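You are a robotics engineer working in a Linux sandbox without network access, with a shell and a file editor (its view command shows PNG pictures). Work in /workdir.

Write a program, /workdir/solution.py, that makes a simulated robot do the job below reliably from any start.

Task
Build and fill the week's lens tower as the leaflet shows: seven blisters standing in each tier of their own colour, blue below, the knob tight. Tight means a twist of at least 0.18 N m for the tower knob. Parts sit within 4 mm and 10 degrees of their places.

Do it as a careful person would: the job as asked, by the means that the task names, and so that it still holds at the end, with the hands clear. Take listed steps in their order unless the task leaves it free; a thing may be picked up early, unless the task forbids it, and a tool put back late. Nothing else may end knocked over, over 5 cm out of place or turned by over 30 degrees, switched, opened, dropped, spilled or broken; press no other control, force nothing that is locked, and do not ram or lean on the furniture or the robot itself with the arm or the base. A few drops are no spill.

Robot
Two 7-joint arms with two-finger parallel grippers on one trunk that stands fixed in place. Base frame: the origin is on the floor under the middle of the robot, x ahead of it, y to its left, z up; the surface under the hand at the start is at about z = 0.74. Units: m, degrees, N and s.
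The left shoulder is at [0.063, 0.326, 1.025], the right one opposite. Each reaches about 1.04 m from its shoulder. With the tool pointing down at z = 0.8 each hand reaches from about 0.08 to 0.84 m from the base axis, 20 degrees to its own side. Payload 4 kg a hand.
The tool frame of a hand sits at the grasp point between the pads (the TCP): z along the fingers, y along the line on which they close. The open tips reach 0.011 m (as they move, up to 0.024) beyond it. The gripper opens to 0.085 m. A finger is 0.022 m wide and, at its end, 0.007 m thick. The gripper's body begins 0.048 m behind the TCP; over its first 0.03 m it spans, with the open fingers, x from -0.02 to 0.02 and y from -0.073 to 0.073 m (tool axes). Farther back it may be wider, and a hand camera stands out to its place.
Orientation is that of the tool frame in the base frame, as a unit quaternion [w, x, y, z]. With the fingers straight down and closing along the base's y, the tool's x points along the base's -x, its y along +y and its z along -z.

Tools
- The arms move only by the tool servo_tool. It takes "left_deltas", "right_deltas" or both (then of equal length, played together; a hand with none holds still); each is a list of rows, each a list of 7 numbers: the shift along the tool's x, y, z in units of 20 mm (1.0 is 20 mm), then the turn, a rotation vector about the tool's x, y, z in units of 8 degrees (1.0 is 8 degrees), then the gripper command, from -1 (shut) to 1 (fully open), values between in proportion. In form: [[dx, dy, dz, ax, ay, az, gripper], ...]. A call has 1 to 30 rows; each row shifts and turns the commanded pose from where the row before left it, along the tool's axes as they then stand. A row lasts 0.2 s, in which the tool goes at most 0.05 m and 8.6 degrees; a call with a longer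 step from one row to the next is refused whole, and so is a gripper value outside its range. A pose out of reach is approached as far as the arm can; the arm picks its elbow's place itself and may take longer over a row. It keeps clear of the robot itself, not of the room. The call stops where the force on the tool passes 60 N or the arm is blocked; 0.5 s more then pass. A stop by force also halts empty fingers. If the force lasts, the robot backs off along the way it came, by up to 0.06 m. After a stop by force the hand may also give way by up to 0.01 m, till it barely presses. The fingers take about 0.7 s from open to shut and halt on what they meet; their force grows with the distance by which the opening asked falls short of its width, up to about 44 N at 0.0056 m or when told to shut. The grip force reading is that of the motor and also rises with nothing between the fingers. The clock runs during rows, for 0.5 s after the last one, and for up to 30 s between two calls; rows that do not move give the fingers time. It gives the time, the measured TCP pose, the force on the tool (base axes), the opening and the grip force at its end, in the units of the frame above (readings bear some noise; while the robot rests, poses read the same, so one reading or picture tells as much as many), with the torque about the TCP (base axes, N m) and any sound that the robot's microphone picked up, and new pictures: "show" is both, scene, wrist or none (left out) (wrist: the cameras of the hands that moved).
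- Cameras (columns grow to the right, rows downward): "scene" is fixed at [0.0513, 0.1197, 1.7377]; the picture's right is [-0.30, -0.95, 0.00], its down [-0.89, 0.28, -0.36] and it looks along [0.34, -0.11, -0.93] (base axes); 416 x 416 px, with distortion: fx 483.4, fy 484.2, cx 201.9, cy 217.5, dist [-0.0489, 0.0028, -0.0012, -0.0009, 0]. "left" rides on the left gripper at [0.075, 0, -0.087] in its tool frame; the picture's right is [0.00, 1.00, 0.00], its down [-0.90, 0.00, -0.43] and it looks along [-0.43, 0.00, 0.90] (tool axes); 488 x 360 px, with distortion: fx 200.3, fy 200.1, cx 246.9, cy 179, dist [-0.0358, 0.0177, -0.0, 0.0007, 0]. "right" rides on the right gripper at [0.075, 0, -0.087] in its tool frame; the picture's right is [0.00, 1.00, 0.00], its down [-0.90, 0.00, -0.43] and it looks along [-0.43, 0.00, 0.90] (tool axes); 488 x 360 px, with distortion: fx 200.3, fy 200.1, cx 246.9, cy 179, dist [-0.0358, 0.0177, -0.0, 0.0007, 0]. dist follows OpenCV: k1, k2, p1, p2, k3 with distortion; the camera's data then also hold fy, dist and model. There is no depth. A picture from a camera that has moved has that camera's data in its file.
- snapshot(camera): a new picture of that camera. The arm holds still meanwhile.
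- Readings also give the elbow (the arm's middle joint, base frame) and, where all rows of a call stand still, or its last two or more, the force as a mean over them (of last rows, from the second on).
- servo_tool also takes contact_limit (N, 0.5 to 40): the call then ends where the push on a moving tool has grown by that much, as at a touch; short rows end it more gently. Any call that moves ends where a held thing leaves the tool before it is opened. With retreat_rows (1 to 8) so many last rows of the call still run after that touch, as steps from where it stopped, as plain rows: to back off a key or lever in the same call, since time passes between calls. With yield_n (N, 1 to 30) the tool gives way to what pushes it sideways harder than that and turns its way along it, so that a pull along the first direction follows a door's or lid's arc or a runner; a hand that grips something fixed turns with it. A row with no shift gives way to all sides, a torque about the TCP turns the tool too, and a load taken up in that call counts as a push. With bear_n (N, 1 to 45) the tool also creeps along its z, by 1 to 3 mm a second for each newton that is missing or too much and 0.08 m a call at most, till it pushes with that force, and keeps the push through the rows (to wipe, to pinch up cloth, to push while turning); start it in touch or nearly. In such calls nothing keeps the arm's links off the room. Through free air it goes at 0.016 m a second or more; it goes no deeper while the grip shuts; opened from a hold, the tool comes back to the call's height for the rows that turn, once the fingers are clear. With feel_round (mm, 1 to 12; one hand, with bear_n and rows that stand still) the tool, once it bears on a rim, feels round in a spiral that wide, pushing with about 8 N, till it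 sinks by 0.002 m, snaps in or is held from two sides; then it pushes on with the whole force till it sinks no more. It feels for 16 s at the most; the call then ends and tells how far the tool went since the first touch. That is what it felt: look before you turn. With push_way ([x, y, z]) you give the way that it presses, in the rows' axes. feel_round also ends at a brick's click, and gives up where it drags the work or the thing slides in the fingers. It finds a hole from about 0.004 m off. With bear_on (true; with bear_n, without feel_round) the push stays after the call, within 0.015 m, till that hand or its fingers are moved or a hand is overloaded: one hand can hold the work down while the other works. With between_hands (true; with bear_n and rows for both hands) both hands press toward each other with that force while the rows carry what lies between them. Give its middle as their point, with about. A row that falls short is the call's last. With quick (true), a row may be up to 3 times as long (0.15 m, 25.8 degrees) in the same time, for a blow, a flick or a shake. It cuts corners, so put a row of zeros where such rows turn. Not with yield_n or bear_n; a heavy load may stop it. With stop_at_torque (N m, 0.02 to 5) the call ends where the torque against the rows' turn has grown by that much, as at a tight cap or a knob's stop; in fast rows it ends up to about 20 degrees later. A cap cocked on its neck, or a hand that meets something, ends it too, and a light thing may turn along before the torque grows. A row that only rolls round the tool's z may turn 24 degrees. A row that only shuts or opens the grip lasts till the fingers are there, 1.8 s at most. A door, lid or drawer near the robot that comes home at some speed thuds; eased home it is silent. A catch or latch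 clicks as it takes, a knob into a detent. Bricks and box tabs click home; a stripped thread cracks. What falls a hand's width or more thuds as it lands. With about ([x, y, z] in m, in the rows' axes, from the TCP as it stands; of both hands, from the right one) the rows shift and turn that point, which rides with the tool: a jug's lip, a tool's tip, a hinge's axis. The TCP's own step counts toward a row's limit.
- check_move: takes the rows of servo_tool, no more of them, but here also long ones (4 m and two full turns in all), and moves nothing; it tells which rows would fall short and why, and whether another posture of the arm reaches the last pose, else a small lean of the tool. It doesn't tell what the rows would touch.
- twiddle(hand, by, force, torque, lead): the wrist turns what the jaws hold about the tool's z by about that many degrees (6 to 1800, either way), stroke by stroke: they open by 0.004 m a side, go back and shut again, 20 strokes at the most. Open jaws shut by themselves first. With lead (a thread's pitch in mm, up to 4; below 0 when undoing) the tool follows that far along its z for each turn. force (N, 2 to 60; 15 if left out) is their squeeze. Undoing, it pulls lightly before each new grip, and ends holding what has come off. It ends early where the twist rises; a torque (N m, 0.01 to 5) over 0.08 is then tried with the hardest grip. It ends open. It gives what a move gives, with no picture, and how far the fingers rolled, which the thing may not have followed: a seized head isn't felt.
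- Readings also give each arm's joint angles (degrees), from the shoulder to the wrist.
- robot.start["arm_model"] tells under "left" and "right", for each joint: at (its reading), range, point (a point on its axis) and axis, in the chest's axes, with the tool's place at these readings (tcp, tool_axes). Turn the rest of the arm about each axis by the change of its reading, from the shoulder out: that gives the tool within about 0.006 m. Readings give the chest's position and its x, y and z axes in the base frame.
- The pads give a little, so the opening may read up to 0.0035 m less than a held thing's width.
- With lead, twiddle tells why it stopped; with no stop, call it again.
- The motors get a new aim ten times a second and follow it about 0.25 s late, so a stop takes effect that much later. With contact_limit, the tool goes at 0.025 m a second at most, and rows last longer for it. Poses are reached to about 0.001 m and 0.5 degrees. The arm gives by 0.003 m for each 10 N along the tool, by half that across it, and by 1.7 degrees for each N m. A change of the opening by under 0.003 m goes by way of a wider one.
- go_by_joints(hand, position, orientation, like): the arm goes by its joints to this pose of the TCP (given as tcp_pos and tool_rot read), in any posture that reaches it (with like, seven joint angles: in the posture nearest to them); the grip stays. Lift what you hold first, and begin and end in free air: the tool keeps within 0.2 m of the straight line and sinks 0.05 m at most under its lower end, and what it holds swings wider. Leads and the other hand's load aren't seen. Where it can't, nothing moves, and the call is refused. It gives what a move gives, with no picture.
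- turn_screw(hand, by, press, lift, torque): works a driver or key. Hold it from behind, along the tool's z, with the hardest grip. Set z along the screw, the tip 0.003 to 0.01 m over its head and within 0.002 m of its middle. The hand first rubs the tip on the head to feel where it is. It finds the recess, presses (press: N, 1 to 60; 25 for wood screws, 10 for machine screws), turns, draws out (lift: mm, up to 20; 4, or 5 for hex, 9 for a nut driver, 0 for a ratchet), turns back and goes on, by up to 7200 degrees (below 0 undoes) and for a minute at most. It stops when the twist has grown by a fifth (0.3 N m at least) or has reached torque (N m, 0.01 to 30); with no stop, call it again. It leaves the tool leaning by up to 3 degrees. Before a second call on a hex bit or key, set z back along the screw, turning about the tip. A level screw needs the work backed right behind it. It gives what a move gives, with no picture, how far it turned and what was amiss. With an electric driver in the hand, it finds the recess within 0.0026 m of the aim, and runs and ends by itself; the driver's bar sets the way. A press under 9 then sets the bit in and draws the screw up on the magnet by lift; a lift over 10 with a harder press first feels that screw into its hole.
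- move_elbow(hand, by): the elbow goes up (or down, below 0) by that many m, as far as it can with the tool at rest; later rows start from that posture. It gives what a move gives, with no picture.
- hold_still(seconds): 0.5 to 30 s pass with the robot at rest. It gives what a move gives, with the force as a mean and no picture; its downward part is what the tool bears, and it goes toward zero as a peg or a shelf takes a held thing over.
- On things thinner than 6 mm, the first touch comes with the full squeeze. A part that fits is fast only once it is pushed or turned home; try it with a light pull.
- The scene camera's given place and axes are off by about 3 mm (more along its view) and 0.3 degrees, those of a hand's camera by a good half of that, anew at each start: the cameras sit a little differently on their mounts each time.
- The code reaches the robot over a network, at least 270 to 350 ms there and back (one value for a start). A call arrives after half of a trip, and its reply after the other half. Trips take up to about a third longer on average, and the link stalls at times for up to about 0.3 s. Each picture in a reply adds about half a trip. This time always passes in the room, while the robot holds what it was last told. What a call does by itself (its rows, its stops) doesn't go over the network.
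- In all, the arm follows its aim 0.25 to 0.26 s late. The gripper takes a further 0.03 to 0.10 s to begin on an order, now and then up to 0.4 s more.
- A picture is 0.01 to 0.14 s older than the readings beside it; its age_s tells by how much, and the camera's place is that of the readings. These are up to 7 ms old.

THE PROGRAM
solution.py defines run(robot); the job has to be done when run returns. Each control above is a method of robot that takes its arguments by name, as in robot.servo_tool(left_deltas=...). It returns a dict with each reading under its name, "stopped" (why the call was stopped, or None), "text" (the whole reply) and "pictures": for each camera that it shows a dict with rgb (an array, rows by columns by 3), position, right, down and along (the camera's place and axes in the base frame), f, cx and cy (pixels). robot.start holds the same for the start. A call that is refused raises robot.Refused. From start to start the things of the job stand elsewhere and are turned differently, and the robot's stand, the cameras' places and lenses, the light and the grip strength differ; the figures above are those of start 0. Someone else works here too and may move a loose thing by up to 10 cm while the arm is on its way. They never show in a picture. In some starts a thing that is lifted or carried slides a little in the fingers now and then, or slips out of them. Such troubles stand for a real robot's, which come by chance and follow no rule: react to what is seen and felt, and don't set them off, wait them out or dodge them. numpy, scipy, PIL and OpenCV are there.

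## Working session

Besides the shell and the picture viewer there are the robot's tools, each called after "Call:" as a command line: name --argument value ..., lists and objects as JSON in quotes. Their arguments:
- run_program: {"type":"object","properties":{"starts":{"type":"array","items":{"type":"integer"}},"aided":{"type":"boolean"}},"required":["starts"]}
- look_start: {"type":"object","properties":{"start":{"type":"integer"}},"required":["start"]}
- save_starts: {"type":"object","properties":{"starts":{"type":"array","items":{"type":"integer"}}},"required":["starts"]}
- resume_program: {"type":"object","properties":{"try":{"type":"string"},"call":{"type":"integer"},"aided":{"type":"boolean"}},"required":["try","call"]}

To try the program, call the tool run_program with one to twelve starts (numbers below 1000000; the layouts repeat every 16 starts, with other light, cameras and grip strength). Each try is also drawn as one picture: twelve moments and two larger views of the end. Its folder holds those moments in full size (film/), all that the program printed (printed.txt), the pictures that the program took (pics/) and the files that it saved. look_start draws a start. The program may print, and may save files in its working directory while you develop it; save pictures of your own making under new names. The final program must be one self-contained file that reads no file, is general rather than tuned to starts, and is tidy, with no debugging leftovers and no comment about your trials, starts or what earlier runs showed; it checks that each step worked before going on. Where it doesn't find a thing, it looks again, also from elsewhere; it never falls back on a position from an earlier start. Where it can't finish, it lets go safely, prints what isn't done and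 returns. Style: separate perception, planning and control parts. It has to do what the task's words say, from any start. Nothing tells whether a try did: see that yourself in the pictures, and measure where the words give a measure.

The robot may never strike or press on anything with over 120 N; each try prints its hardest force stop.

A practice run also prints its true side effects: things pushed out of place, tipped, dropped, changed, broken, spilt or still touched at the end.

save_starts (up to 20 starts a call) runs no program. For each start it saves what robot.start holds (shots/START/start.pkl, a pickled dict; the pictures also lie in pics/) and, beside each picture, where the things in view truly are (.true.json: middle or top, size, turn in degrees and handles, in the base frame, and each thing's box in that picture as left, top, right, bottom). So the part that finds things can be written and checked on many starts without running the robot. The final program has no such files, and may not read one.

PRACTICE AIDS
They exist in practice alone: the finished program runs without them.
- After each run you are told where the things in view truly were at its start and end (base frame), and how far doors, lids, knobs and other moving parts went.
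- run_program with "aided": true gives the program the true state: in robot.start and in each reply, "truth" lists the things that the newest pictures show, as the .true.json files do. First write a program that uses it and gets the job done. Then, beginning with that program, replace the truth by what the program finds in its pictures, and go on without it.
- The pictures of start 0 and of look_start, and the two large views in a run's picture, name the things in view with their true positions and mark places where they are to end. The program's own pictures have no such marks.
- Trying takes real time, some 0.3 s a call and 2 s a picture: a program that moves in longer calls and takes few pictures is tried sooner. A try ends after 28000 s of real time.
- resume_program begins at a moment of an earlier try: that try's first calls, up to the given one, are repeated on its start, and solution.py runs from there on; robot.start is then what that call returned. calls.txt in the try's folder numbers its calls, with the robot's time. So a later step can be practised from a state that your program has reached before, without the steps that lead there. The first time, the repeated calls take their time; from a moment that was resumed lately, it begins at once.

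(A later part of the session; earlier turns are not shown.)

```bash
cd /workdir; ls; wc -l src/*.py dev/*.py; cat src/a_geometry.py
```

```text
dev
pics
runs
shots
solution.py
src
start0
tmp
  143 src/a_geometry.py
  269 src/b_views.py
  221 src/c_shapes.py
  193 src/d_search.py
  119 src/e_planning.py
  105 src/f_control.py
  345 src/g_job.py
    9 dev/build.py
   19 dev/e1.py
   38 dev/e2.py
   23 dev/e3.py
   37 dev/e4.py
   45 dev/env.py
   46 dev/hook.py
   42 dev/lib0.py
   55 dev/lib1.py
   29 dev/vis.py
 1738 total
"""Builds and fills the week's lens tower with two arms and their hand cameras.

The file has five parts: geometry, perception, planning, control and the job itself.
Lengths are in metres and angles in degrees. A pose is a 4 x 4 matrix in the base frame;
the pose of a part has its origin in the middle of the part's underside, with z up.
"""
from functools import cached_property
from itertools import product

import cv2
import numpy as np
from scipy import ndimage
from scipy.spatial.transform import Rotation

MM = 0.001

# ======================================================================================
# Geometry
# ======================================================================================

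UP = np.array([0.0, 0.0, 1.0])


def pose(position=(0, 0, 0), rotation=None):
    matrix = np.eye(4)
    matrix[:3, 3] = position
    if rotation is not None:
        matrix[:3, :3] = rotation
    return matrix


def shift(x=0.0, y=0.0, z=0.0):
    return pose((x, y, z))


def turn(axis, degrees):
    return pose(rotation=Rotation.from_euler(axis, degrees, degrees=True).as_matrix())


def nudge(step):
    """The pose of a shift (first three numbers) and a rotation vector in radians."""
    return pose(step[:3], cv2.Rodrigues(np.array(step[3:6], float))[0])


def step_of(matrix):
    """The reverse of nudge."""
    return np.r_[matrix[:3, 3], Rotation.from_matrix(matrix[:3, :3]).as_rotvec()]


def inverse(matrix):
    return pose(-matrix[:3, :3].T @ matrix[:3, 3], matrix[:3, :3].T)


def carry(matrix, points):
    return np.asarray(points, float) @ matrix[:3, :3].T + matrix[:3, 3]


def place(matrix):
    return matrix[:3, 3].copy()


def heading(matrix):
    """The turn about the vertical, read from the y axis."""
    return np.degrees(np.arctan2(-matrix[0, 1], matrix[1, 1]))


def tilt(matrix):
    return np.degrees(np.arccos(np.clip(matrix[2, 2], -1, 1)))


def upright(position, yaw=0.0):
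    return pose(position) @ turn('z', yaw)


def wrap(degrees, period=360.0):
    return (degrees + period / 2) % period - period / 2


def unit(vectors):
    vectors = np.asarray(vectors, float)
    return vectors / np.maximum(np.linalg.norm(vectors, axis=-1, keepdims=True), 1e-12)


def soft(values, low, high):
    """A ramp from 0 at `low` to 1 at `high`."""
    return np.clip((values - low) / (high - low), 0, 1)


def apart(a, b):
    """Level distance between two poses."""
    return float(np.hypot(*(a[:2, 3] - b[:2, 3])))


class Box:
    def __init__(self, frame, low, high):
        self.back, self.low, self.high = inverse(frame), np.array(low, float), np.array(high, float)

    def corners(self):
        return carry(inverse(self.back), list(product(*zip(self.low, self.high))))

    def distance(self, points):
        local = carry(self.back, points)
        beyond = np.maximum(self.low - local, local - self.high)
        return np.linalg.norm(np.maximum(beyond, 0), axis=-1) + np.minimum(beyond.max(-1), 0)

    def hides(self, eye, points):
        start = carry(self.back, eye)
        way = carry(self.back, points) - start
        way = np.where(np.abs(way) < 1e-12, 1e-12, way)
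        a, b = (self.low - start) / way, (self.high - start) / way
        enter, leave = np.minimum(a, b).max(-1), np.maximum(a, b).min(-1)
        return (enter < leave) & (leave > 0) & (enter < 1)


class Cylinder:
    def __init__(self, frame, radius, low, high):
        self.back, self.radius, self.low, self.high = inverse(frame), radius, low, high

    def distance(self, points):
        local = carry(self.back, points)
        beyond = np.stack([np.hypot(local[..., 0], local[..., 1]) - self.radius,
                           np.maximum(self.low - local[..., 2], local[..., 2] - self.high)], -1)
        return np.linalg.norm(np.maximum(beyond, 0), axis=-1) + np.minimum(beyond.max(-1), 0)

    def hides(self, eye, points):
        start = carry(self.back, eye)
        way = carry(self.back, points) - start
        way = np.where(np.abs(way) < 1e-12, 1e-12, way)
        square = (way[..., :2] ** 2).sum(-1)
        middle = -(way[..., :2] @ start[:2]) / square
        reach = middle ** 2 - (start[:2] @ start[:2] - self.radius ** 2) / square
        half = np.sqrt(np.maximum(reach, 0))
        a, b = (self.low - start[2]) / way[..., 2], (self.high - start[2]) / way[..., 2]
        enter = np.maximum(middle - half, np.minimum(a, b))
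        leave = np.minimum(middle + half, np.maximum(a, b))
        return (reach > 0) & (enter < leave) & (leave > 0) & (enter < 1)


def finger_reach(opening):
    """How far the finger tips stand beyond the TCP: they swing on links 57 mm long."""
    swing = (opening / 2 - 5 * MM) / (57 * MM)
    return 24.5 * MM - 57 * MM * (1 - np.sqrt(1 - swing ** 2))
```

```bash
cd /workdir; cat src/b_views.py
```

```text
# ======================================================================================
# Perception: pictures, and the fitting of outlines to them
# ======================================================================================

WOOD_COLOUR = np.array([1.0, 0.80, 0.53])
FAINT_EDGE = 0.025


class Mount:
    """How a hand's camera truly sits, relative to where the robot says that it does."""
    DOUBT = np.r_[[1.5 * MM] * 3, np.radians([0.15] * 3)]

    def __init__(self):
        self.error = np.zeros(6)


def balanced(rgb):
    """The picture, scaled so that the table and the mat have their usual colour."""
    colours = np.maximum(rgb[rgb.shape[0] // 3::3, ::3].reshape(-1, 3).astype(np.float32), 1)
    warm = colours[(colours[:, 0] > 1.25 * colours[:, 2]) & (colours[:, 1] > colours[:, 2]) & (colours[:, 0] > 50)]
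    wood = warm if len(warm) > 0.05 * len(colours) else colours
    typical = np.median(wood / wood[:, :1], 0) * np.median(wood[:, 0])
    return (rgb * (WOOD_COLOUR / typical)).astype(np.float32)


class View:
    """One picture of a hand's camera, with the hand's pose at that moment."""

    def __init__(self, picture, tool, opening, mount):
        self.rgb = balanced(picture['rgb'])
        self.stated = pose(picture['position'],
                           np.array([picture['right'], picture['down'], picture['along']]).T)
        self.focal = np.array([picture['f'], picture.get('fy', picture['f'])])
        self.centre = np.array([picture['cx'], picture['cy']])
        self.lens = np.array(picture.get('dist', [0] * 5), float)
        self.tool, self.opening, self.mount = tool, opening, mount

    @property
    def camera(self):
        return self.stated @ nudge(self.mount.error)

    @property
    def eye(self):
        return place(self.camera)

    def project(self, points, camera=None):
        local = carry(inverse(self.camera if camera is None else camera), points)
        depth = np.maximum(local[..., 2], 1e-3)
        x, y = np.clip(local[..., 0] / depth, -2, 2), np.clip(local[..., 1] / depth, -2, 2)
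        k1, k2, p1, p2, k3 = self.lens
        r2 = x * x + y * y
        gain = 1 + r2 * (k1 + r2 * (k2 + r2 * k3))
        bent = np.stack([x * gain + 2 * p1 * x * y + p2 * (r2 + 2 * x * x),
                         y * gain + p1 * (r2 + 2 * y * y) + 2 * p2 * x * y], -1)
        return bent * self.focal + self.centre

    def at(self, pixels, image=None):
        """Colours at pixel places, given as an array of rows by columns by 2."""
        return cv2.remap(self.rgb if image is None else image, pixels.astype(np.float32), None,
                         cv2.INTER_CUBIC if image is None else cv2.INTER_LINEAR,
                         borderMode=cv2.BORDER_REPLICATE)

    @cached_property
    def slopes(self):
        smooth = cv2.GaussianBlur(self.rgb, (0, 0), 0.8)
        return [cv2.Sobel(smooth, cv2.CV_32F, *order) / 8 for order in ((1, 0), (0, 1))]

    @cached_property
    def colours(self):
        """How much each pixel looks like each of the colours on the table, from 0 to 1."""
        red, green, blue = cv2.split(np.log(cv2.GaussianBlur(self.rgb, (0, 0), 0.6) + 0.04))
        cool, violet, level = blue - red, (red + blue) / 2 - green, np.exp((green + blue) / 2)
        plain = soft(cool, -0.42, -0.25) * soft(cool, 0.5, 0.3) * soft(violet, 0.2, 0.1)
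        return {'blue': soft(cool, 0.15, 0.45) * soft(violet, 0.15, 0.05),
                'purple': soft(violet, 0.12, 0.32) * soft(cool, -0.55, -0.35),
                'white': plain * soft(level, 0.55, 0.75),
                'dark': plain * soft(level, 0.70, 0.50),
                'wood': soft(cool, -0.28, -0.45) * soft(violet, 0.15, 0.05),
                'light': blue}

    @cached_property
    def open_sight(self):
        """1 in the pixels that show the room, 0 at the rim and where the gripper stands."""
        sight = np.zeros(self.rgb.shape[:2], np.float32)
        sight[3:-3, 3:-3] = 1
        for box in self.own_hand:
            hull = cv2.convexHull(np.round(self.project(box.corners())).astype(np.int32))
            cv2.fillConvexPoly(sight, hull, 0)
        return sight

    @cached_property
    def own_hand(self):
        """The parts of the gripper that stand in the picture."""
        inner, tip = self.opening / 2 - 0.7 * MM, finger_reach(self.opening)
        solids = [Box(self.tool, (-0.022, -0.045, -0.12), (0.022, 0.045, -0.045))]
        for side in (self.tool, self.tool @ turn('z', 180)):
            solids += [Box(side, (-0.0125, inner, tip - 0.04), (0.0125, inner + 0.010, tip + MM)),
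                       Box(side, (-0.0125, inner, tip - 0.04), (0.0125, inner + 0.017, tip - 0.016)),
                       Box(side, (-0.021, min(inner, 0.02), -0.07), (0.021, inner + 0.035, tip - 0.036))]
        return solids

    def sees(self, points, solids=(), margin=3):
        pixels, eye = self.project(points), self.eye
        size = np.array(self.rgb.shape[1::-1])
        seen = ((pixels > margin) & (pixels < size - 1 - margin)).all(-1)
        for solid in [*self.own_hand, *solids]:
            seen &= ~solid.hides(eye, points)
        return seen


class Outline:
    """Samples of a part's edges, in the part's frame.

    Each has a point, the edge's direction, a direction across it that leaves the face,
    and weights for red, green and blue whose sum is greater on the face than beyond it.
    """

    def __init__(self, points, along, outward, tint):
        self.points = np.asarray(points, float).reshape(-1, 3)
        self.along, self.outward, self.tint = (
            np.broadcast_to(np.asarray(a, float), self.points.shape) for a in (along, outward, tint))

    def fields(self):
        return self.points, self.along, self.outward, self.tint

    def __add__(self, other):
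        return Outline(*(np.vstack(pair) for pair in zip(self.fields(), other.fields())))

    def __getitem__(self, chosen):
        return Outline(*(field[chosen] for field in self.fields()))

    def moved(self, frame):
        axes = frame[:3, :3].T
        return Outline(carry(frame, self.points), self.along @ axes, self.outward @ axes, self.tint)


def line(start, end, outward, tint, count):
    share = ((np.arange(count) + 0.5) / count)[:, None]
    start, end = np.array(start, float), np.array(end, float)
    return Outline(start + share * (end - start), unit(end - start), outward, tint)


def circle(radius, height, tint, count, hole=False):
    angle = (np.arange(count) + 0.5) * 2 * np.pi / count
    radial = np.c_[np.cos(angle), np.sin(angle), np.zeros(count)]
    return Outline(radial * radius + UP * height, np.cross(UP, radial), -radial if hole else radial, tint)


def joined(outlines):
    return sum(outlines[1:], outlines[0])


def in_sight(shape, frame, view, solids):
    outline = shape.outline(carry(inverse(frame), view.eye))
    return outline[view.sees(carry(frame, outline.points), [*solids, *shape.masks(frame)])]


def in_picture(view, outline, frame):
    """The samples' pixels, with the directions along the edges and out across them."""
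    placed = outline.moved(frame)
    pixels, ahead, outside = view.project(
        placed.points + 0.2 * MM * np.array([0 * placed.along, placed.along, placed.outward]))
    along = unit(ahead - pixels)
    normal = along[:, ::-1] * (1, -1)
    return pixels, along, normal * np.where((normal * (outside - pixels)).sum(1) < 0, -1, 1)[:, None]


def search_shape(shape, guesses, views, span, cell=1.5 * MM, solids=()):
    """Shifts each guess level by up to `span`; gives (score, pose) for each, best first."""
    steps = np.arange(-int(span / cell), int(span / cell) + 1) * cell
    offsets = np.array([(x, y, 0) for x in steps for y in steps if np.hypot(x, y) <= span + cell / 2])
    results = []
    for guess in guesses:
        total, count = np.zeros(len(offsets)), 0
        for view in views:
            outline = in_sight(shape, guess, view, solids)
            if len(outline.points) < 4:
                continue
            _, _, normal = in_picture(view, outline, guess)
            pixels = view.project(carry(guess, outline.points)[:, None] + offsets)
            response = -sum(np.einsum('nsc,nc->ns', view.at(pixels, slope), outline.tint * normal[:, [axis]])
                            for axis, slope in enumerate(view.slopes))
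            total += (response / (np.abs(response) + FAINT_EDGE)).sum(0)
            count += len(normal)
        results.append((total.max() / (count + 10), pose(offsets[total.argmax()]) @ guess))
    return sorted(results, key=lambda result: -result[0])


def match_edges(view, outline, frame, reach):
    """Looks across each sample, `reach` pixels either way, for the step in the picture.

    Returns the pixels found, the normals and the steps' strengths (0 where there is none).
    """
    pixels, along, normal = in_picture(view, outline, frame)
    offsets = np.arange(-2 * np.ceil(reach) - 5, 2 * np.ceil(reach) + 6) / 2
    strip = pixels[:, None] + offsets[None, :, None] * normal[:, None]
    colours = sum(view.at(strip + side * along[:, None]) for side in (-0.7, 0, 0.7)) / 3
    profile = np.einsum('nsc,nc->ns', colours, outline.tint)
    slope = -2 * ndimage.gaussian_filter1d(profile, 1.2, axis=1, order=1, mode='nearest')
    peak = np.zeros_like(slope)
    inner = slope[:, 1:-1]
    peak[:, 1:-1] = np.where((inner >= slope[:, :-2]) & (inner > slope[:, 2:]), inner, 0)
    liking = np.exp(-0.5 * (offsets / reach) ** 2) * (np.abs(offsets) <= reach + 0.5)
    best = np.clip(np.argmax(peak * liking, 1), 1, len(offsets) - 2)
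    rows = np.arange(len(best))
    before, top, after = (slope[rows, best + i] for i in (-1, 0, 1))
    fine = np.clip((before - after) / np.minimum(2 * (before - 2 * top + after), -1e-6), -0.5, 0.5)
    strength = np.maximum(peak[rows, best], 0) * (liking[best] > 0)
    return pixels + (offsets[best] + fine / 2)[:, None] * normal, normal, strength


class Fit:
    """A part's pose, with the share of its edges in sight that lie where the pose puts them."""

    def __init__(self, frame, shares, counts, spread):
        self.pose, self.shares, self.spread = frame, shares, spread
        self.count = int(sum(counts))
        self.share = float(np.dot(shares, counts) / max(self.count, 1))


def fit_shape(shape, guess, views, doubt, solids=(), reaches=(5, 3, 2, 1.5, 1.5), mount=None):
    """Moves a part from `guess` until its outline lies on the edges in the views.

    `doubt` says how far each of its six freedoms may be off (m, then degrees). With `mount`,
    the seat of the camera is fitted as well.
    """
    scale = np.r_[doubt[:3], np.radians(doubt[3:])]
    if mount is not None:
        scale = np.r_[scale, Mount.DOUBT]
    state = np.zeros(len(scale))
    if mount is not None:
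        state[6:] = mount.error / Mount.DOUBT

    def misses(values, matches):
        values = values * scale
        frame = guess @ nudge(values[:6])
        parts = []
        for view, points, found, normal, _ in matches:
            camera = view.camera if mount is None else view.stated @ nudge(values[6:])
            parts.append(((view.project(carry(frame, points), camera) - found) * normal).sum(1))
        return np.concatenate(parts)

    for reach in reaches:
        frame, matches = guess @ nudge((state * scale)[:6]), []
        for view in views:
            outline = in_sight(shape, frame, view, solids)
            if len(outline.points) >= 4:
                found, normal, strength = match_edges(view, outline, frame, reach)
                clear = np.clip(strength / FAINT_EDGE - 0.35, 0, 1)
                matches.append((view, outline.points, found, normal, clear))
        if not matches:
            return Fit(guess, [0.0], [0], scale[:6])
        clear = np.concatenate([match[4] for match in matches])
        for _ in range(3):
            miss = misses(state, matches)
            slopes = np.stack([(misses(state + 1e-3 * axis, matches) - miss) / 1e-3
                               for axis in np.eye(len(state))], 1)
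            weight = clear / (1 + (miss / (0.3 * reach)) ** 2) ** 2 / 0.5 ** 2
            stiffness = slopes.T @ (slopes * weight[:, None]) + np.eye(len(state))
            state = state - np.linalg.solve(stiffness, slopes.T @ (weight * miss) + state)
        if mount is not None:
            mount.error = (state * scale)[6:]
    good = (np.abs(misses(state, matches)) < 0.8) & (clear > 0.3)
    counts = [len(match[1]) for match in matches]
    shares = [part.mean() for part in np.split(good, np.cumsum(counts)[:-1])]
    spread = (np.sqrt(np.diag(np.linalg.inv(stiffness))) * scale)[:6]
    return Fit(guess @ nudge((state * scale)[:6]), shares, counts, spread)
```

```bash
cd /workdir; cat src/c_shapes.py
```

```text
# ======================================================================================
# Perception: the shapes of the parts
# ======================================================================================

TABLE_TOP, MAT_TOP = 0.740, 0.748
DAYS = 7
DAY_ANGLE = 360.0 / DAYS

NOT_WOOD = np.array([-0.8, -0.1, 0.9])
LIGHT = np.array([0.2, 0.35, 0.45])
WHITE = np.array([-0.3, 0.1, 1.0])
PALE = np.array([-0.7, 0.0, 1.2])
DARK = np.array([-0.9, -0.2, 0.5])


def drum(eye, radius, low, high, tint, count, foot=True):
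    """The silhouette of an upright cylinder, seen from above."""
    top = circle(radius, high, tint, count)
    near = ((eye - top.points) * top.outward).sum(1) > 0
    outline = top[~near]
    if foot:
        outline += circle(radius, low, tint, count)[near]
    span = np.hypot(*eye[:2])
    sides = int((high - low) * span / np.linalg.norm(eye) / (3 * MM))
    if span > 1.5 * radius and sides:
        for sense in (1, -1):
            angle = np.arctan2(eye[1], eye[0]) + sense * np.arccos(radius / span)
            out = np.array([np.cos(angle), np.sin(angle), 0])
            outline += line(out * radius + UP * low, out * radius + UP * high, out, tint, sides)
    return outline


def near_rim(eye, radius, height, tint, count):
    """The edge between a cylinder's top and the part of its wall that is in sight."""
    top = circle(radius, height, tint, count)
    return top[(unit(eye - top.points) * top.outward).sum(1) > 0.25]


def box_silhouette(eye, low, high, tint, spacing):
    ends, lines = np.array([low, high]), []
    for a in range(3):
        b, c = (a + 1) % 3, (a + 2) % 3
        for i, j in ((0, 0), (0, 1), (1, 0), (1, 1)):
            out = np.zeros(3)
            out[b], out[c] = 2 * i - 1, 2 * j - 1
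            corners = ends.copy()
            corners[:, b], corners[:, c] = ends[i, b], ends[j, c]
            facing = (eye - corners[0]) * out
            if (facing[b] > 0) != (facing[c] > 0):
                way = corners[1] - corners[0]
                seen = np.linalg.norm(np.cross(way, unit(eye - corners.mean(0))))
                lines.append(line(*corners, out, tint, max(1, round(seen / spacing))))
    return joined(lines)


class Foot:
    radius, height = 74.2 * MM, 16 * MM
    post_radius, post_top, stud_radius, stud_top = 10 * MM, 146 * MM, 5 * MM, 162 * MM

    def outline(self, eye):
        return (drum(eye, self.radius, 0, self.height, DARK, 110, foot=False)
                + near_rim(eye, self.radius, self.height, LIGHT, 110))

    def masks(self, frame):
        return [Cylinder(frame, self.post_radius + 3 * MM, self.height, self.stud_top + 3 * MM)]

    def solids(self, frame):
        return [Cylinder(frame, self.radius, 0, self.height),
                Cylinder(frame, self.post_radius, 0, self.post_top),
                Cylinder(frame, self.stud_radius, 0, self.stud_top)]


class Tier:
    """Its x axis runs through the middle of a slot, and through a flat of the bore."""
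    radius, deck, height, hub_radius, bore = 59 * MM, 20 * MM, 34.2 * MM, 17 * MM, 9.45 * MM
    slot_from, slot_to, slot_half, slot_floor = 25.5 * MM, 54.8 * MM, 4.7 * MM, 4 * MM

    def __init__(self):
        a, b, w, z, gap = self.slot_from, self.slot_to, self.slot_half, self.deck, 2 * MM
        day = (line((a + gap, w, z), (b - gap, w, z), (0, -1, 0), LIGHT, 10)
               + line((a + gap, -w, z), (b - gap, -w, z), (0, 1, 0), LIGHT, 10)
               + line((a, gap - w, z), (a, w - gap, z), (1, 0, 0), LIGHT, 3)
               + line((b, gap - w, z), (b, w - gap, z), (-1, 0, 0), LIGHT, 3)
               + line((self.bore, -3 * MM, self.height), (self.bore, 3 * MM, self.height),
                      (-1, 0, 0), LIGHT, 3))
        self.slots = joined([day.moved(turn('z', DAY_ANGLE * k)) for k in range(DAYS)])

    def outline(self, eye):
        return (self.slots + drum(eye, self.radius, 0, self.deck, NOT_WOOD, 84, foot=False)
                + near_rim(eye, self.radius, self.deck, LIGHT, 84))

    def masks(self, frame):
        return [Cylinder(frame, self.hub_radius + 1.5 * MM, 0, self.height - 0.7 * MM)]

    def solids(self, frame):
        return [Cylinder(frame, self.radius, 0, self.deck), Cylinder(frame, self.hub_radius, 0, self.height)]

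    def seat(self, day):
        """The pose of the blister of that day, in the tier's frame."""
        return turn('z', DAY_ANGLE * day) @ shift((self.slot_from + self.slot_to) / 2, 0, self.slot_floor)


class Spacer:
    radius, height, bore = 15.3 * MM, 26 * MM, 10.4 * MM
    hub_radius = radius

    def outline(self, eye):
        return (drum(eye, self.radius, 0, self.height, PALE, 40)
                + circle(self.bore, self.height, LIGHT, 28, hole=True))

    def masks(self, frame):
        return []

    def solids(self, frame):
        return [Cylinder(frame, self.radius, 0, self.height)]


class Lid:
    radius, deck, height, hub_radius, bore = 58.5 * MM, 4 * MM, 16 * MM, 15 * MM, 10.3 * MM

    def outline(self, eye):
        return (circle(self.radius, self.deck, WHITE, 90)
                + circle(self.bore, self.height, LIGHT, 28, hole=True))

    def masks(self, frame):
        return [Cylinder(frame, self.hub_radius + 1.5 * MM, 0, self.height - 0.7 * MM)]

    def solids(self, frame):
        return [Cylinder(frame, self.radius, 0, self.deck), Cylinder(frame, self.hub_radius, 0, self.height)]


class Knob:
    radius, height = 15.8 * MM, 18 * MM
    hub_radius = radius

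    def outline(self, eye):
        return (drum(eye, self.radius, 0, self.height, DARK, 40)
                + near_rim(eye, self.radius, self.height, LIGHT, 40))

    def masks(self, frame):
        return []

    def solids(self, frame):
        return [Cylinder(frame, self.radius, 0, self.height)]


class Blister:
    """A plate with the label toward -y and, on its other side, a dome between two low rails."""
    half_width, half_depth, height = 13.8 * MM, 4 * MM, 46 * MM
    plate, rail, rail_height = 2.4 * MM, 2 * MM, 28 * MM

    def __init__(self, sunk=0.0):
        self.sunk = sunk

    def blocks(self):
        w, d, z = self.half_width, self.half_depth, self.sunk
        return [((-w, -d, z), (w, self.plate - d, self.height)),
                ((-w, -d, z), (self.rail - w, d, self.rail_height)),
                ((w - self.rail, -d, z), (w, d, self.rail_height))]

    def outline(self, eye):
        blocks = self.blocks()
        edges = joined([box_silhouette(eye, low, high, NOT_WOOD, 1.3 * MM) for low, high in blocks])
        across = unit(np.cross(edges.along, edges.points - eye))
        across *= np.sign((across * edges.outward).sum(1))[:, None]
        beside = eye + 2 * (edges.points + 0.8 * MM * across - eye)
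        dome = ((-9 * MM, -self.half_depth, 4 * MM), (9 * MM, self.half_depth, 22 * MM))
        covered = np.any([Box(pose(), *block).hides(eye, beside) for block in [*blocks, dome]], 0)
        if self.sunk:
            covered |= edges.points[:, 2] < self.sunk + 0.5 * MM
        return Outline(edges.points, edges.along, across, edges.tint)[~covered]

    def masks(self, frame):
        return []

    def solids(self, frame):
        return [Box(frame, *block) for block in self.blocks()]


class BlisterFace:
    """What a hand's camera sees of the blister that it holds: the shaded side of the near rail."""

    def outline(self, eye):
        x, y, top, gap = Blister.half_width, Blister.half_depth, Blister.rail_height, 1.2 * MM
        return (line((x, -y, gap), (x, -y, top), (0, -1, 0), -LIGHT, 12)
                + line((x, y, gap), (x, y, top - gap), (0, 1, 0), -LIGHT, 12)
                + line((x, gap - y, 0), (x, y - gap, 0), -UP, -LIGHT, 8))

    def masks(self, frame):
        return []


class Rack:
    """The length of rack that belongs to one blister, in that blister's frame."""

    def solids(self, frame):
        return [Box(frame, (-0.023, -0.028, -4 * MM), (0.023, 0.028, 15 * MM))]


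class Leaflet:
    """Its origin is the middle of its lower edge; it leans back along x."""
    half_width, length, lean = 0.212, 0.30, 30.0

    def outline(self, eye):
        w, tint = self.half_width, PALE
        edges = line((0, -w, 0), (0, w, 0), -UP, tint, 40)
        for y in (-w, w):
            edges += line((0, y, 0), (0, y, 0.6 * self.length), (0, y / w, 0), tint, 20)
        return edges.moved(turn('y', self.lean))

    def masks(self, frame):
        return []

    def solids(self, frame):
        return [Box(frame @ turn('y', self.lean), (0, -self.half_width, 0), (0.15, self.half_width, self.length))]


FOOT, TIER, SPACER, LID, KNOB, LEAFLET = Foot(), Tier(), Spacer(), Lid(), Knob(), Leaflet()
BLISTER, SUNK_BLISTER, BLISTER_FACE, RACK = Blister(), Blister(sunk=16 * MM), BlisterFace(), Rack()
```

```bash
cd /workdir; cat src/d_search.py
```

```text
# ======================================================================================
# Perception: finding the parts on the table
# ======================================================================================

CELL = 2.5 * MM
GRID = np.stack(np.meshgrid(np.arange(0.12, 0.88, CELL), np.arange(-0.62, 0.62, CELL), indexing='ij'), -1)


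class Overhead:
    """A view's colours laid out on a level plane, as a map seen from above."""

    def __init__(self, view, height):
        spots = np.dstack([GRID, np.full(GRID.shape[:2], height)])[::4, ::4]
        rows, columns = np.indices(GRID.shape[:2], np.float32) / 4
        self.view = view
        self.pixels = cv2.remap(view.project(spots).astype(np.float32), columns, rows, cv2.INTER_LINEAR,
                                borderMode=cv2.BORDER_REPLICATE)
        self.seen = view.at(self.pixels, view.open_sight)

    def ring(self, colour, inner, outer):
        """The mean of a colour in a ring round each cell, and the share of that ring in sight."""
        cells = np.arange(-int(outer / CELL), int(outer / CELL) + 1) * CELL
        span = np.hypot(*np.meshgrid(cells, cells))
        ring = ((span >= inner) & (span <= outer)).astype(np.float32)
        shade = self.view.at(self.pixels, self.view.colours[colour]) * self.seen
        total, share = (cv2.filter2D(image, -1, ring / ring.sum(), borderType=cv2.BORDER_CONSTANT)
                        for image in (shade, self.seen))
        return total / np.maximum(share, 0.05), share


def disc_likeness(plan, colour, radius):
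    inside, inside_seen = plan.ring(colour, 0, radius)
    beyond, beyond_seen = plan.ring(colour, radius + 6 * MM, radius + 16 * MM)
    wood, _ = plan.ring('wood', radius + 6 * MM, radius + 16 * MM)
    return (np.maximum(inside - 0.8 * beyond, 0) * soft(wood, 0.1, 0.5),
            soft(np.minimum(inside_seen, beyond_seen), 0.4, 1.0))


def spacer_likeness(plan):
    rim, _ = plan.ring('light', 10 * MM, 15 * MM)
    bore, _ = plan.ring('light', 0, 8 * MM)
    beyond, seen = plan.ring('light', 20 * MM, 28 * MM)
    wood, _ = plan.ring('wood', 20 * MM, 28 * MM)
    return (np.sqrt(soft(rim - beyond, 0, 0.6) * soft(rim - bore, -0.05, 0.6)) * soft(wood, 0.2, 0.6),
            soft(seen, 0.6, 1.0))


def blister_likeness(plan, colour):
    inside, seen = plan.ring(colour, 0, 10 * MM)
    wood, _ = plan.ring('wood', 22 * MM, 32 * MM)
    return np.sqrt(np.maximum(inside, 0)) * soft(wood, 0.2, 0.5), soft(seen, 0.7, 1.0)


def likely_places(views, height, likeness, spacing, most, keep_out=(), least=0.15):
    """The level places that look most like a thing, taken over all the views that show them."""
    maps = [likeness(Overhead(view, height)) for view in views]
    score = sum(value * weight for value, weight in maps) / np.maximum(sum(weight for _, weight in maps), 0.5)
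    for frame, radius in keep_out:
        score[np.hypot(GRID[..., 0] - frame[0, 3], GRID[..., 1] - frame[1, 3]) < radius] = 0
    places = []
    while len(places) < most and score.max() >= least:
        best = GRID[np.unravel_index(np.argmax(score), score.shape)]
        places.append(best)
        score[np.hypot(GRID[..., 0] - best[0], GRID[..., 1] - best[1]) < spacing] = 0
    return places


def foot_heading(views, frame):
    """The foot's turn, from the seven day labels; each faces a flat of the post."""
    angles = np.radians(np.arange(0, 360, 1.0))
    spots = np.array([np.c_[r * np.cos(angles), r * np.sin(angles), np.full(len(angles), FOOT.height)]
                      for r in np.arange(62, 69) * MM])
    spots, wave = carry(frame, spots), 0
    for view in views:
        seen = view.sees(spots, FOOT.masks(frame)).all(0)
        if seen.sum() > 100:
            light = np.log(view.at(view.project(spots)) @ LIGHT + 0.05).mean(0)[seen]
            wave += ((light - light.mean()) * np.exp(1j * DAYS * angles[seen])).sum()
    return np.degrees(np.angle(wave)) / DAYS


def nearest_views(views, position, most):
    """The views that show a place from closest by."""
    point = np.array([[position[0], position[1], MAT_TOP + 0.015]])
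    showing = [view for view in views if view.sees(point, margin=25)[0]]
    return sorted(showing, key=lambda view: np.linalg.norm(view.eye - point))[:most]


def resting_guesses(shape, position):
    """The ways in which a part may rest at a place; a small one may lean on the mat's edge."""
    on_mat, on_table = (shift(position[0], position[1], z) for z in (MAT_TOP, TABLE_TOP))
    if shape is TIER:
        return [base @ turn('z', yaw) for base in (on_mat, on_table) for yaw in np.arange(8) * DAY_ANGLE / 8]
    if shape not in (SPACER, KNOB):
        return [on_mat, on_table]
    middle = shift(z=shape.height / 2)
    leaning = [on_mat @ shift(z=-2 * MM) @ middle @ turn('z', way) @ turn('y', 22) @ turn('z', -way)
               @ inverse(middle) for way in range(0, 360, 45)]
    return [on_mat, on_table, *leaning]


def fit_resting(shape, guess, views, solids=()):
    """Fits a part in all its freedoms, then lays it flat where it is nearly so."""
    small = shape.radius < 0.03
    lean, spin = (8 if small else 3), (5 if shape is TIER else 1e-3)
    fit = fit_shape(shape, guess, views, (4 * MM, 4 * MM, 3 * MM, lean, lean, spin), solids, (4, 3, 2, 1.5))
    if tilt(fit.pose) > (8 if small else 2.5):
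        return fit
    x, y, z = place(fit.pose)
    flat = upright((x, y, MAT_TOP if z > (MAT_TOP + TABLE_TOP) / 2 else TABLE_TOP), heading(fit.pose))
    return fit_level(shape, flat, views, solids, (2, 1.5))


def fit_level(shape, guess, views, solids=(), reaches=(4, 2, 1.5)):
    """Fits only where a part stands on its support, and how it is turned."""
    spin = 1e-3 if shape in (FOOT, SPACER, LID, KNOB) else 5
    return fit_shape(shape, guess, views, (4 * MM, 4 * MM, 1e-5, 1e-3, 1e-3, spin), solids, reaches)


def recognise_at(shape, position, views, solids=(), span=9 * MM):
    """Gives (score, fit) for a round part near a place, or None."""
    views = nearest_views(views, position, 4)
    views = [view for view in views if view.mount is views[0].mount][:3]
    if not views:
        return None
    score, guess = search_shape(shape, resting_guesses(shape, position), views, span, solids=solids)[0]
    if score < 0.3:
        return None
    fit = fit_resting(shape, guess, views, solids)
    note('recognise', type(shape).__name__, len(views), 'score %.2f share %.2f' % (score, fit.share), brief(fit.pose))  #D
    return (score * fit.share, fit) if fit.share > 0.5 else None


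def find_round(shape, colour, views, others=(), count=1):
    """The poses of the `count` best round parts of that shape and colour that the views show."""
    small = shape.radius < 0.03
    likeness = spacer_likeness if shape is SPACER else lambda plan: disc_likeness(plan, colour, shape.radius)
    height = MAT_TOP + {SPACER: 0.020, KNOB: 0.008, LID: 0.004}.get(shape, 0.016)
    keep_out = [(other.pose, other.shape.radius) for other in others if hasattr(other.shape, 'radius')]
    solids = [solid for other in others for solid in other.solids()]
    places = likely_places(views, height, likeness, 1.8 * shape.radius, count + (4 if small else 1), keep_out)
    found = [result for result in (recognise_at(shape, at, views, solids) for at in places) if result]
    return [fit.pose for _, fit in sorted(found, key=lambda result: -result[0])[:count]]


def find_leaflet(views, foot):
    guesses = [upright((foot[0, 3] + 0.18, foot[1, 3], TABLE_TOP + 4 * MM), yaw) for yaw in np.arange(-24, 25, 2)]
    guess = search_shape(LEAFLET, guesses, views, 0.12, 5 * MM)[0][1]
    fit = fit_level(LEAFLET, guess, views)
    return fit.pose if fit.share > 0.5 else None


RACK_FLOOR, RACK_PITCH = MAT_TOP + 4 * MM, 52 * MM


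def find_blisters(colour, views, others):
    """The poses of the blisters of that colour that stand in their racks."""
    keep_out = [(other.pose, other.shape.radius + 0.012) for other in others if hasattr(other.shape, 'radius')]
    keep_out += [(other.pose @ shift(0.08, y), 0.1) for other in others if other.shape is LEAFLET
                 for y in (-0.15, -0.05, 0.05, 0.15)]
    solids = [solid for other in others for solid in other.solids()]
    places = likely_places(views, RACK_FLOOR + 0.032, lambda plan: blister_likeness(plan, colour),
                           30 * MM, 12, keep_out)
    found = []
    while places and len(found) < DAYS:
        at = places.pop(0)
        near = nearest_views(views, at, 3)
        if not near or any(np.hypot(*(other[:2, 3] - at)) < 0.025 for other in found):
            continue
        for yaws in ((0, 180), np.arange(15, 360, 15)):
            guesses = [upright((*at, RACK_FLOOR), yaw) for yaw in yaws]
            score, guess = search_shape(SUNK_BLISTER, guesses, near, 12 * MM, solids=solids)[0]
            if score < 0.25:
                break
            fit = fit_level(SUNK_BLISTER, guess, near, solids)
            note('blister?', colour, 'score %.2f share %.2f' % (score, fit.share), brief(fit.pose))  #D
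            if score > 0.5 and fit.share > 0.5:
                found.append(fit.pose)
                places = [carry(fit.pose, (0, y, 0))[:2] for y in (-RACK_PITCH, RACK_PITCH)] + places
                break
    return found


class Part:
    """A thing on the table, and where it was seen last."""

    def __init__(self, name, shape, colour, frame):
        self.name, self.shape, self.colour, self.pose = name, shape, colour, frame

    def solids(self):
        return self.shape.solids(self.pose)
```

```bash
cd /workdir; cat src/e_planning.py src/f_control.py
```

```text
# ======================================================================================
# Planning
# ======================================================================================

DOWN = pose(rotation=np.diag([-1.0, 1.0, -1.0]))
CAMERA_SEAT = np.array([0.075, 0.0, -0.087])
PAD_HALF = 11 * MM
UPPER_ARM, FOREARM, WRIST = 0.421, 0.314, 0.310
ROW_TURN = 8.0


def attitude(yaw, lean=0.0):
    """The tool pointing down, its camera behind that heading, and leaning toward its camera."""
    return turn('z', yaw) @ turn('y', -lean) @ DOWN


def look_pose(target, distance, yaw, lean=0.0, slant=10.0):
    """The tool's pose that has `target` in the camera's view, `slant` degrees off the fingers' way."""
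    axes = attitude(yaw, lean)
    sight = np.array([-np.sin(np.radians(slant)), 0, np.cos(np.radians(slant))])
    return pose(np.asarray(target) - carry(axes, sight * distance + CAMERA_SEAT)) @ axes


def pinch(width, floor, lean):
    """The tool's pose, in a part's frame, that holds it with the pads' lowest edge at `floor`."""
    tip, axes = finger_reach(width), attitude(0, lean)
    touch = carry(axes, (6 * MM * np.sin(np.radians(lean)), 0, tip - 5 * MM))
    lowest = min(carry(axes, (x, 0, tip))[2] for x in (-PAD_HALF, PAD_HALF))
    return shift(-touch[0], 0, floor - lowest) @ axes


def hand_points(opening):
    """Points on the skin of the gripper, its camera and the wrist, in the tool's frame."""
    tip, inner = finger_reach(opening), opening / 2
    xs = (-PAD_HALF, 0, PAD_HALF)
    half = [*product(xs, (inner, inner + 8 * MM), (tip, tip - 0.012)),
            *product(xs, (inner, inner + 0.015), (tip - 0.02, tip - 0.037)),
            *product((-0.02, 0, 0.02), (inner + 0.005, inner + 0.026), (tip - 0.045,)),
            *product((-0.02, 0, 0.02), np.linspace(0, max(0.05, inner + 0.031), 6), (-0.048, -0.063, -0.078))]
    around = np.radians(np.arange(0, 360, 22.5))
    body = [(radius * np.cos(a), radius * np.sin(a), z) for a in around
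            for radius, z in ((0.038, -0.08), (0.04, -0.10), (0.046, -0.13), (0.048, -0.17), (0.048, -0.22))]
    camera = CAMERA_SEAT + np.array(list(product((-0.02, 0, 0.02), (-0.022, 0, 0.022), (-0.03, 0.005))))
    return np.vstack([half, np.array(half) * (1, -1, 1), body, camera])


def skin_points(shape):
    """Points round the underside of a part, in its own frame."""
    if isinstance(shape, Blister):
        return Box(pose(), (-0.014, -0.004, 0), (0.014, 0.004, shape.height)).corners()
    return np.vstack([circle(shape.radius * share, 0, LIGHT, 20).points for share in (0.3, 0.65, 1)])


def clearance(tools, points, solids):
    """The least gap between the points, carried through those poses, and the solids."""
    cloud = np.vstack([carry(tool, points) for tool in tools])
    return min([solid.distance(cloud).min() for solid in solids], default=1.0)


def shoulder(side):
    return np.array([0.063, side * 0.328, 1.025])


def wound_yaw(tool, side, present=None):
    """The tool's heading, counted on so that the last joint stays within its range."""
    way = place(tool) - shoulder(side)
    seam = np.degrees(np.arctan2(way[1], way[0]))
    wound = (side * (heading(tool) - seam)) % 360
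    if present is not None:
        for other in (wound - 360, wound + 360):
            if -12 < other < 372 and abs(seam + side * other - present) < 180:
                wound = other
    return seam + side * wound


def strain(tool, side):
    """0 for a pose that the arm takes with ease; it grows toward the limits of the joints."""
    wrist = carry(tool, (0, 0, -WRIST))
    span = np.linalg.norm(wrist - shoulder(side))
    way = (wrist - shoulder(side)) / span
    along = np.clip((UPPER_ARM ** 2 - FOREARM ** 2 + span ** 2) / (2 * span), 0, UPPER_ARM)
    elbow = shoulder(side) + along * way + np.sqrt(UPPER_ARM ** 2 - along ** 2) * unit(UP - way[2] * way)
    forearm = unit(wrist - elbow)
    bend = np.degrees(np.arccos(np.clip(forearm @ tool[:3, 2], -1, 1)))
    offset = place(tool) - shoulder(side)
    seam = abs(wrap(heading(tool) - np.degrees(np.arctan2(offset[1], offset[0]))))
    return float(3 * soft(span, 0.29, 0.24) + 3 * soft(span, 0.67, 0.73) + 2 * soft(bend, 40, 15)
                 + 3 * soft(bend, 98, 117) + soft(seam, 35, 0))


def between(start, start_yaw, end, end_yaw, step, swing=ROW_TURN):
    """Poses a row apart on the straight way from one pose to another."""
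    first, last = (turn('z', -yaw)[:3, :3] @ tool[:3, :3] for tool, yaw in ((start, start_yaw), (end, end_yaw)))
    rest = Rotation.from_matrix(first.T @ last).as_rotvec()
    way = place(end) - place(start)
    count = max(1, int(np.ceil(max(np.linalg.norm(way) / step,
                                   (abs(end_yaw - start_yaw) + np.degrees(np.linalg.norm(rest))) / swing))))
    return [upright(place(start) + way * share, start_yaw + (end_yaw - start_yaw) * share)
            @ pose(rotation=first) @ nudge(np.r_[0, 0, 0, rest * share])
            for share in np.arange(1, count + 1) / count]


def at_height(tool, height):
    return shift(z=height - tool[2, 3]) @ tool


def plan_route(start, start_yaw, end, end_yaw, points, solids, step):
    """Up, across at the lowest height that is clear of the solids, and down; None if none is."""
    lowest = max(start[2, 3], end[2, 3])
    for height in lowest + np.arange(0, 0.3, 0.025):
        rise, fall = at_height(start, height), at_height(end, height)
        across = between(rise, start_yaw, fall, end_yaw, step)
        if clearance(between(rise, start_yaw, fall, end_yaw, 0.015), points, solids) > 0.018:
            up = between(start, start_yaw, rise, start_yaw, step) if height > start[2, 3] + 2 * MM else []
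            down = between(fall, end_yaw, end, end_yaw, step) if height > end[2, 3] + 2 * MM else []
            return up + ([rise] if up else []) + across + ([fall] if down else []) + down
    return None


# ======================================================================================
# Control
# ======================================================================================

WIDE_OPEN = 0.085
HOME_JOINTS = {'left': [-20, 20, -45, 95, 15, 75, 150], 'right': [-35, 20, -65, 95, 20, 78, 147]}


class Trouble(Exception):
    """A step did not work; the message says what was seen or felt."""


class Arm:
    """One arm with its gripper and its camera."""

    def __init__(self, robot, name):
        self.robot, self.name, self.side = robot, name, 1 if name == 'left' else -1
        self.mount, self.asked_opening, self.yaw = Mount(), WIDE_OPEN, 0.0
        self.load, self.hold = None, None
        self.read(robot.start)

    def read(self, reply):
        w, x, y, z = reply[self.name + '_tool_rot']
        self.tool = pose(reply[self.name + '_tcp_pos'], Rotation.from_quat([x, y, z, w]).as_matrix())
        self.yaw += wrap(heading(self.tool) - self.yaw)
        self.opening = reply[self.name + '_opening']
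        self.force = np.array(reply[self.name + '_ft_force'])
        self.joints = np.array(reply[self.name + '_joint angles'])
        return reply

    def look(self):
        picture = self.robot.snapshot(camera=self.name)['pictures'][self.name]
        return View(picture, self.tool, self.opening, self.mount)

    def points(self):
        """Points on the hand and on what it holds, in the tool's frame."""
        points = hand_points(self.opening if self.load else self.asked_opening)
        return np.vstack([points, carry(self.hold, skin_points(self.load.shape))]) if self.load else points

    def rows(self, tools):
        grip = float(np.clip(2 * self.asked_opening / WIDE_OPEN - 1, -1, 1))
        steps = [step_of(inverse(a) @ b) for a, b in zip([self.tool, *tools], tools)]
        return [[*map(float, step[:3] / 0.02), *map(float, np.degrees(step[3:]) / 8), grip] for step in steps]

    def follow(self, tools, **options):
        """Runs through poses that are a row apart. Gives the reason of a stop, or None."""
        rows = self.rows(tools)
        for first in range(0, len(rows), 30):
            yaw = self.yaw + sum(wrap(heading(b) - heading(a))
                                 for a, b in zip([self.tool, *tools[first:]], tools[first:first + 30]))
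            reply = self.robot.servo_tool(**{self.name + '_deltas': rows[first:first + 30]}, **options)
            self.yaw = (self.yaw + yaw) / 2 if reply['stopped'] else yaw
            self.read(reply)
            if reply['stopped']:
                return reply['stopped']
        return None

    def move(self, target, step=0.03, **options):
        """A straight move with little turning."""
        yaw = self.yaw + wrap(heading(target) - self.yaw)
        return self.follow(between(self.tool, self.yaw, target, yaw, step), **options)

    def rise(self, height, step=0.03):
        if height > self.tool[2, 3]:
            self.move(at_height(self.tool, height), step)

    def settle(self, target, within, tries=4):
        """Corrects the pose until it is level within `within` of the target."""
        for _ in range(tries):
            if apart(self.tool, target) < within and abs(self.tool[2, 3] - target[2, 3]) < within + MM:
                break
            self.move(target)

    def route(self, target, solids):
        yaw = wound_yaw(target, self.side, self.yaw)
        return plan_route(self.tool, self.yaw, target, yaw, self.points(), solids, 0.03 if self.load else 0.045)

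    def can_follow(self, tools):
        picks = np.unique(np.linspace(0, len(tools) - 1, min(len(tools), 30)).round().astype(int))
        try:
            reply = self.robot.check_move(**{self.name + '_deltas': self.rows([tools[i] for i in picks])})
        except self.robot.Refused:
            return False
        return 'every row is in reach' in reply['text']

    def drive(self, route):
        stopped = self.follow(route)
        miss = step_of(inverse(route[-1]) @ self.tool)
        if stopped or np.linalg.norm(miss[:3]) > 0.012 or np.linalg.norm(miss[3:]) > np.radians(4):
            raise Trouble(f'the {self.name} arm did not arrive ({stopped or "out of reach"})')

    def set_opening(self, opening):
        self.asked_opening = opening
        self.follow([self.tool])

    def go_home(self):
        """Goes to the arm's own side, elbow up, with the last joint unwound."""
        self.read(self.robot.go_by_joints(hand=self.name, position=[0.42, self.side * 0.27, 1.07],
                                          orientation=[0, 0, 1, 0], like=HOME_JOINTS[self.name]))
        self.yaw = heading(self.tool)

    def rest_pose(self):
        return shift(0.36, self.side * 0.46, 1.06) @ attitude(self.side * 75)
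```

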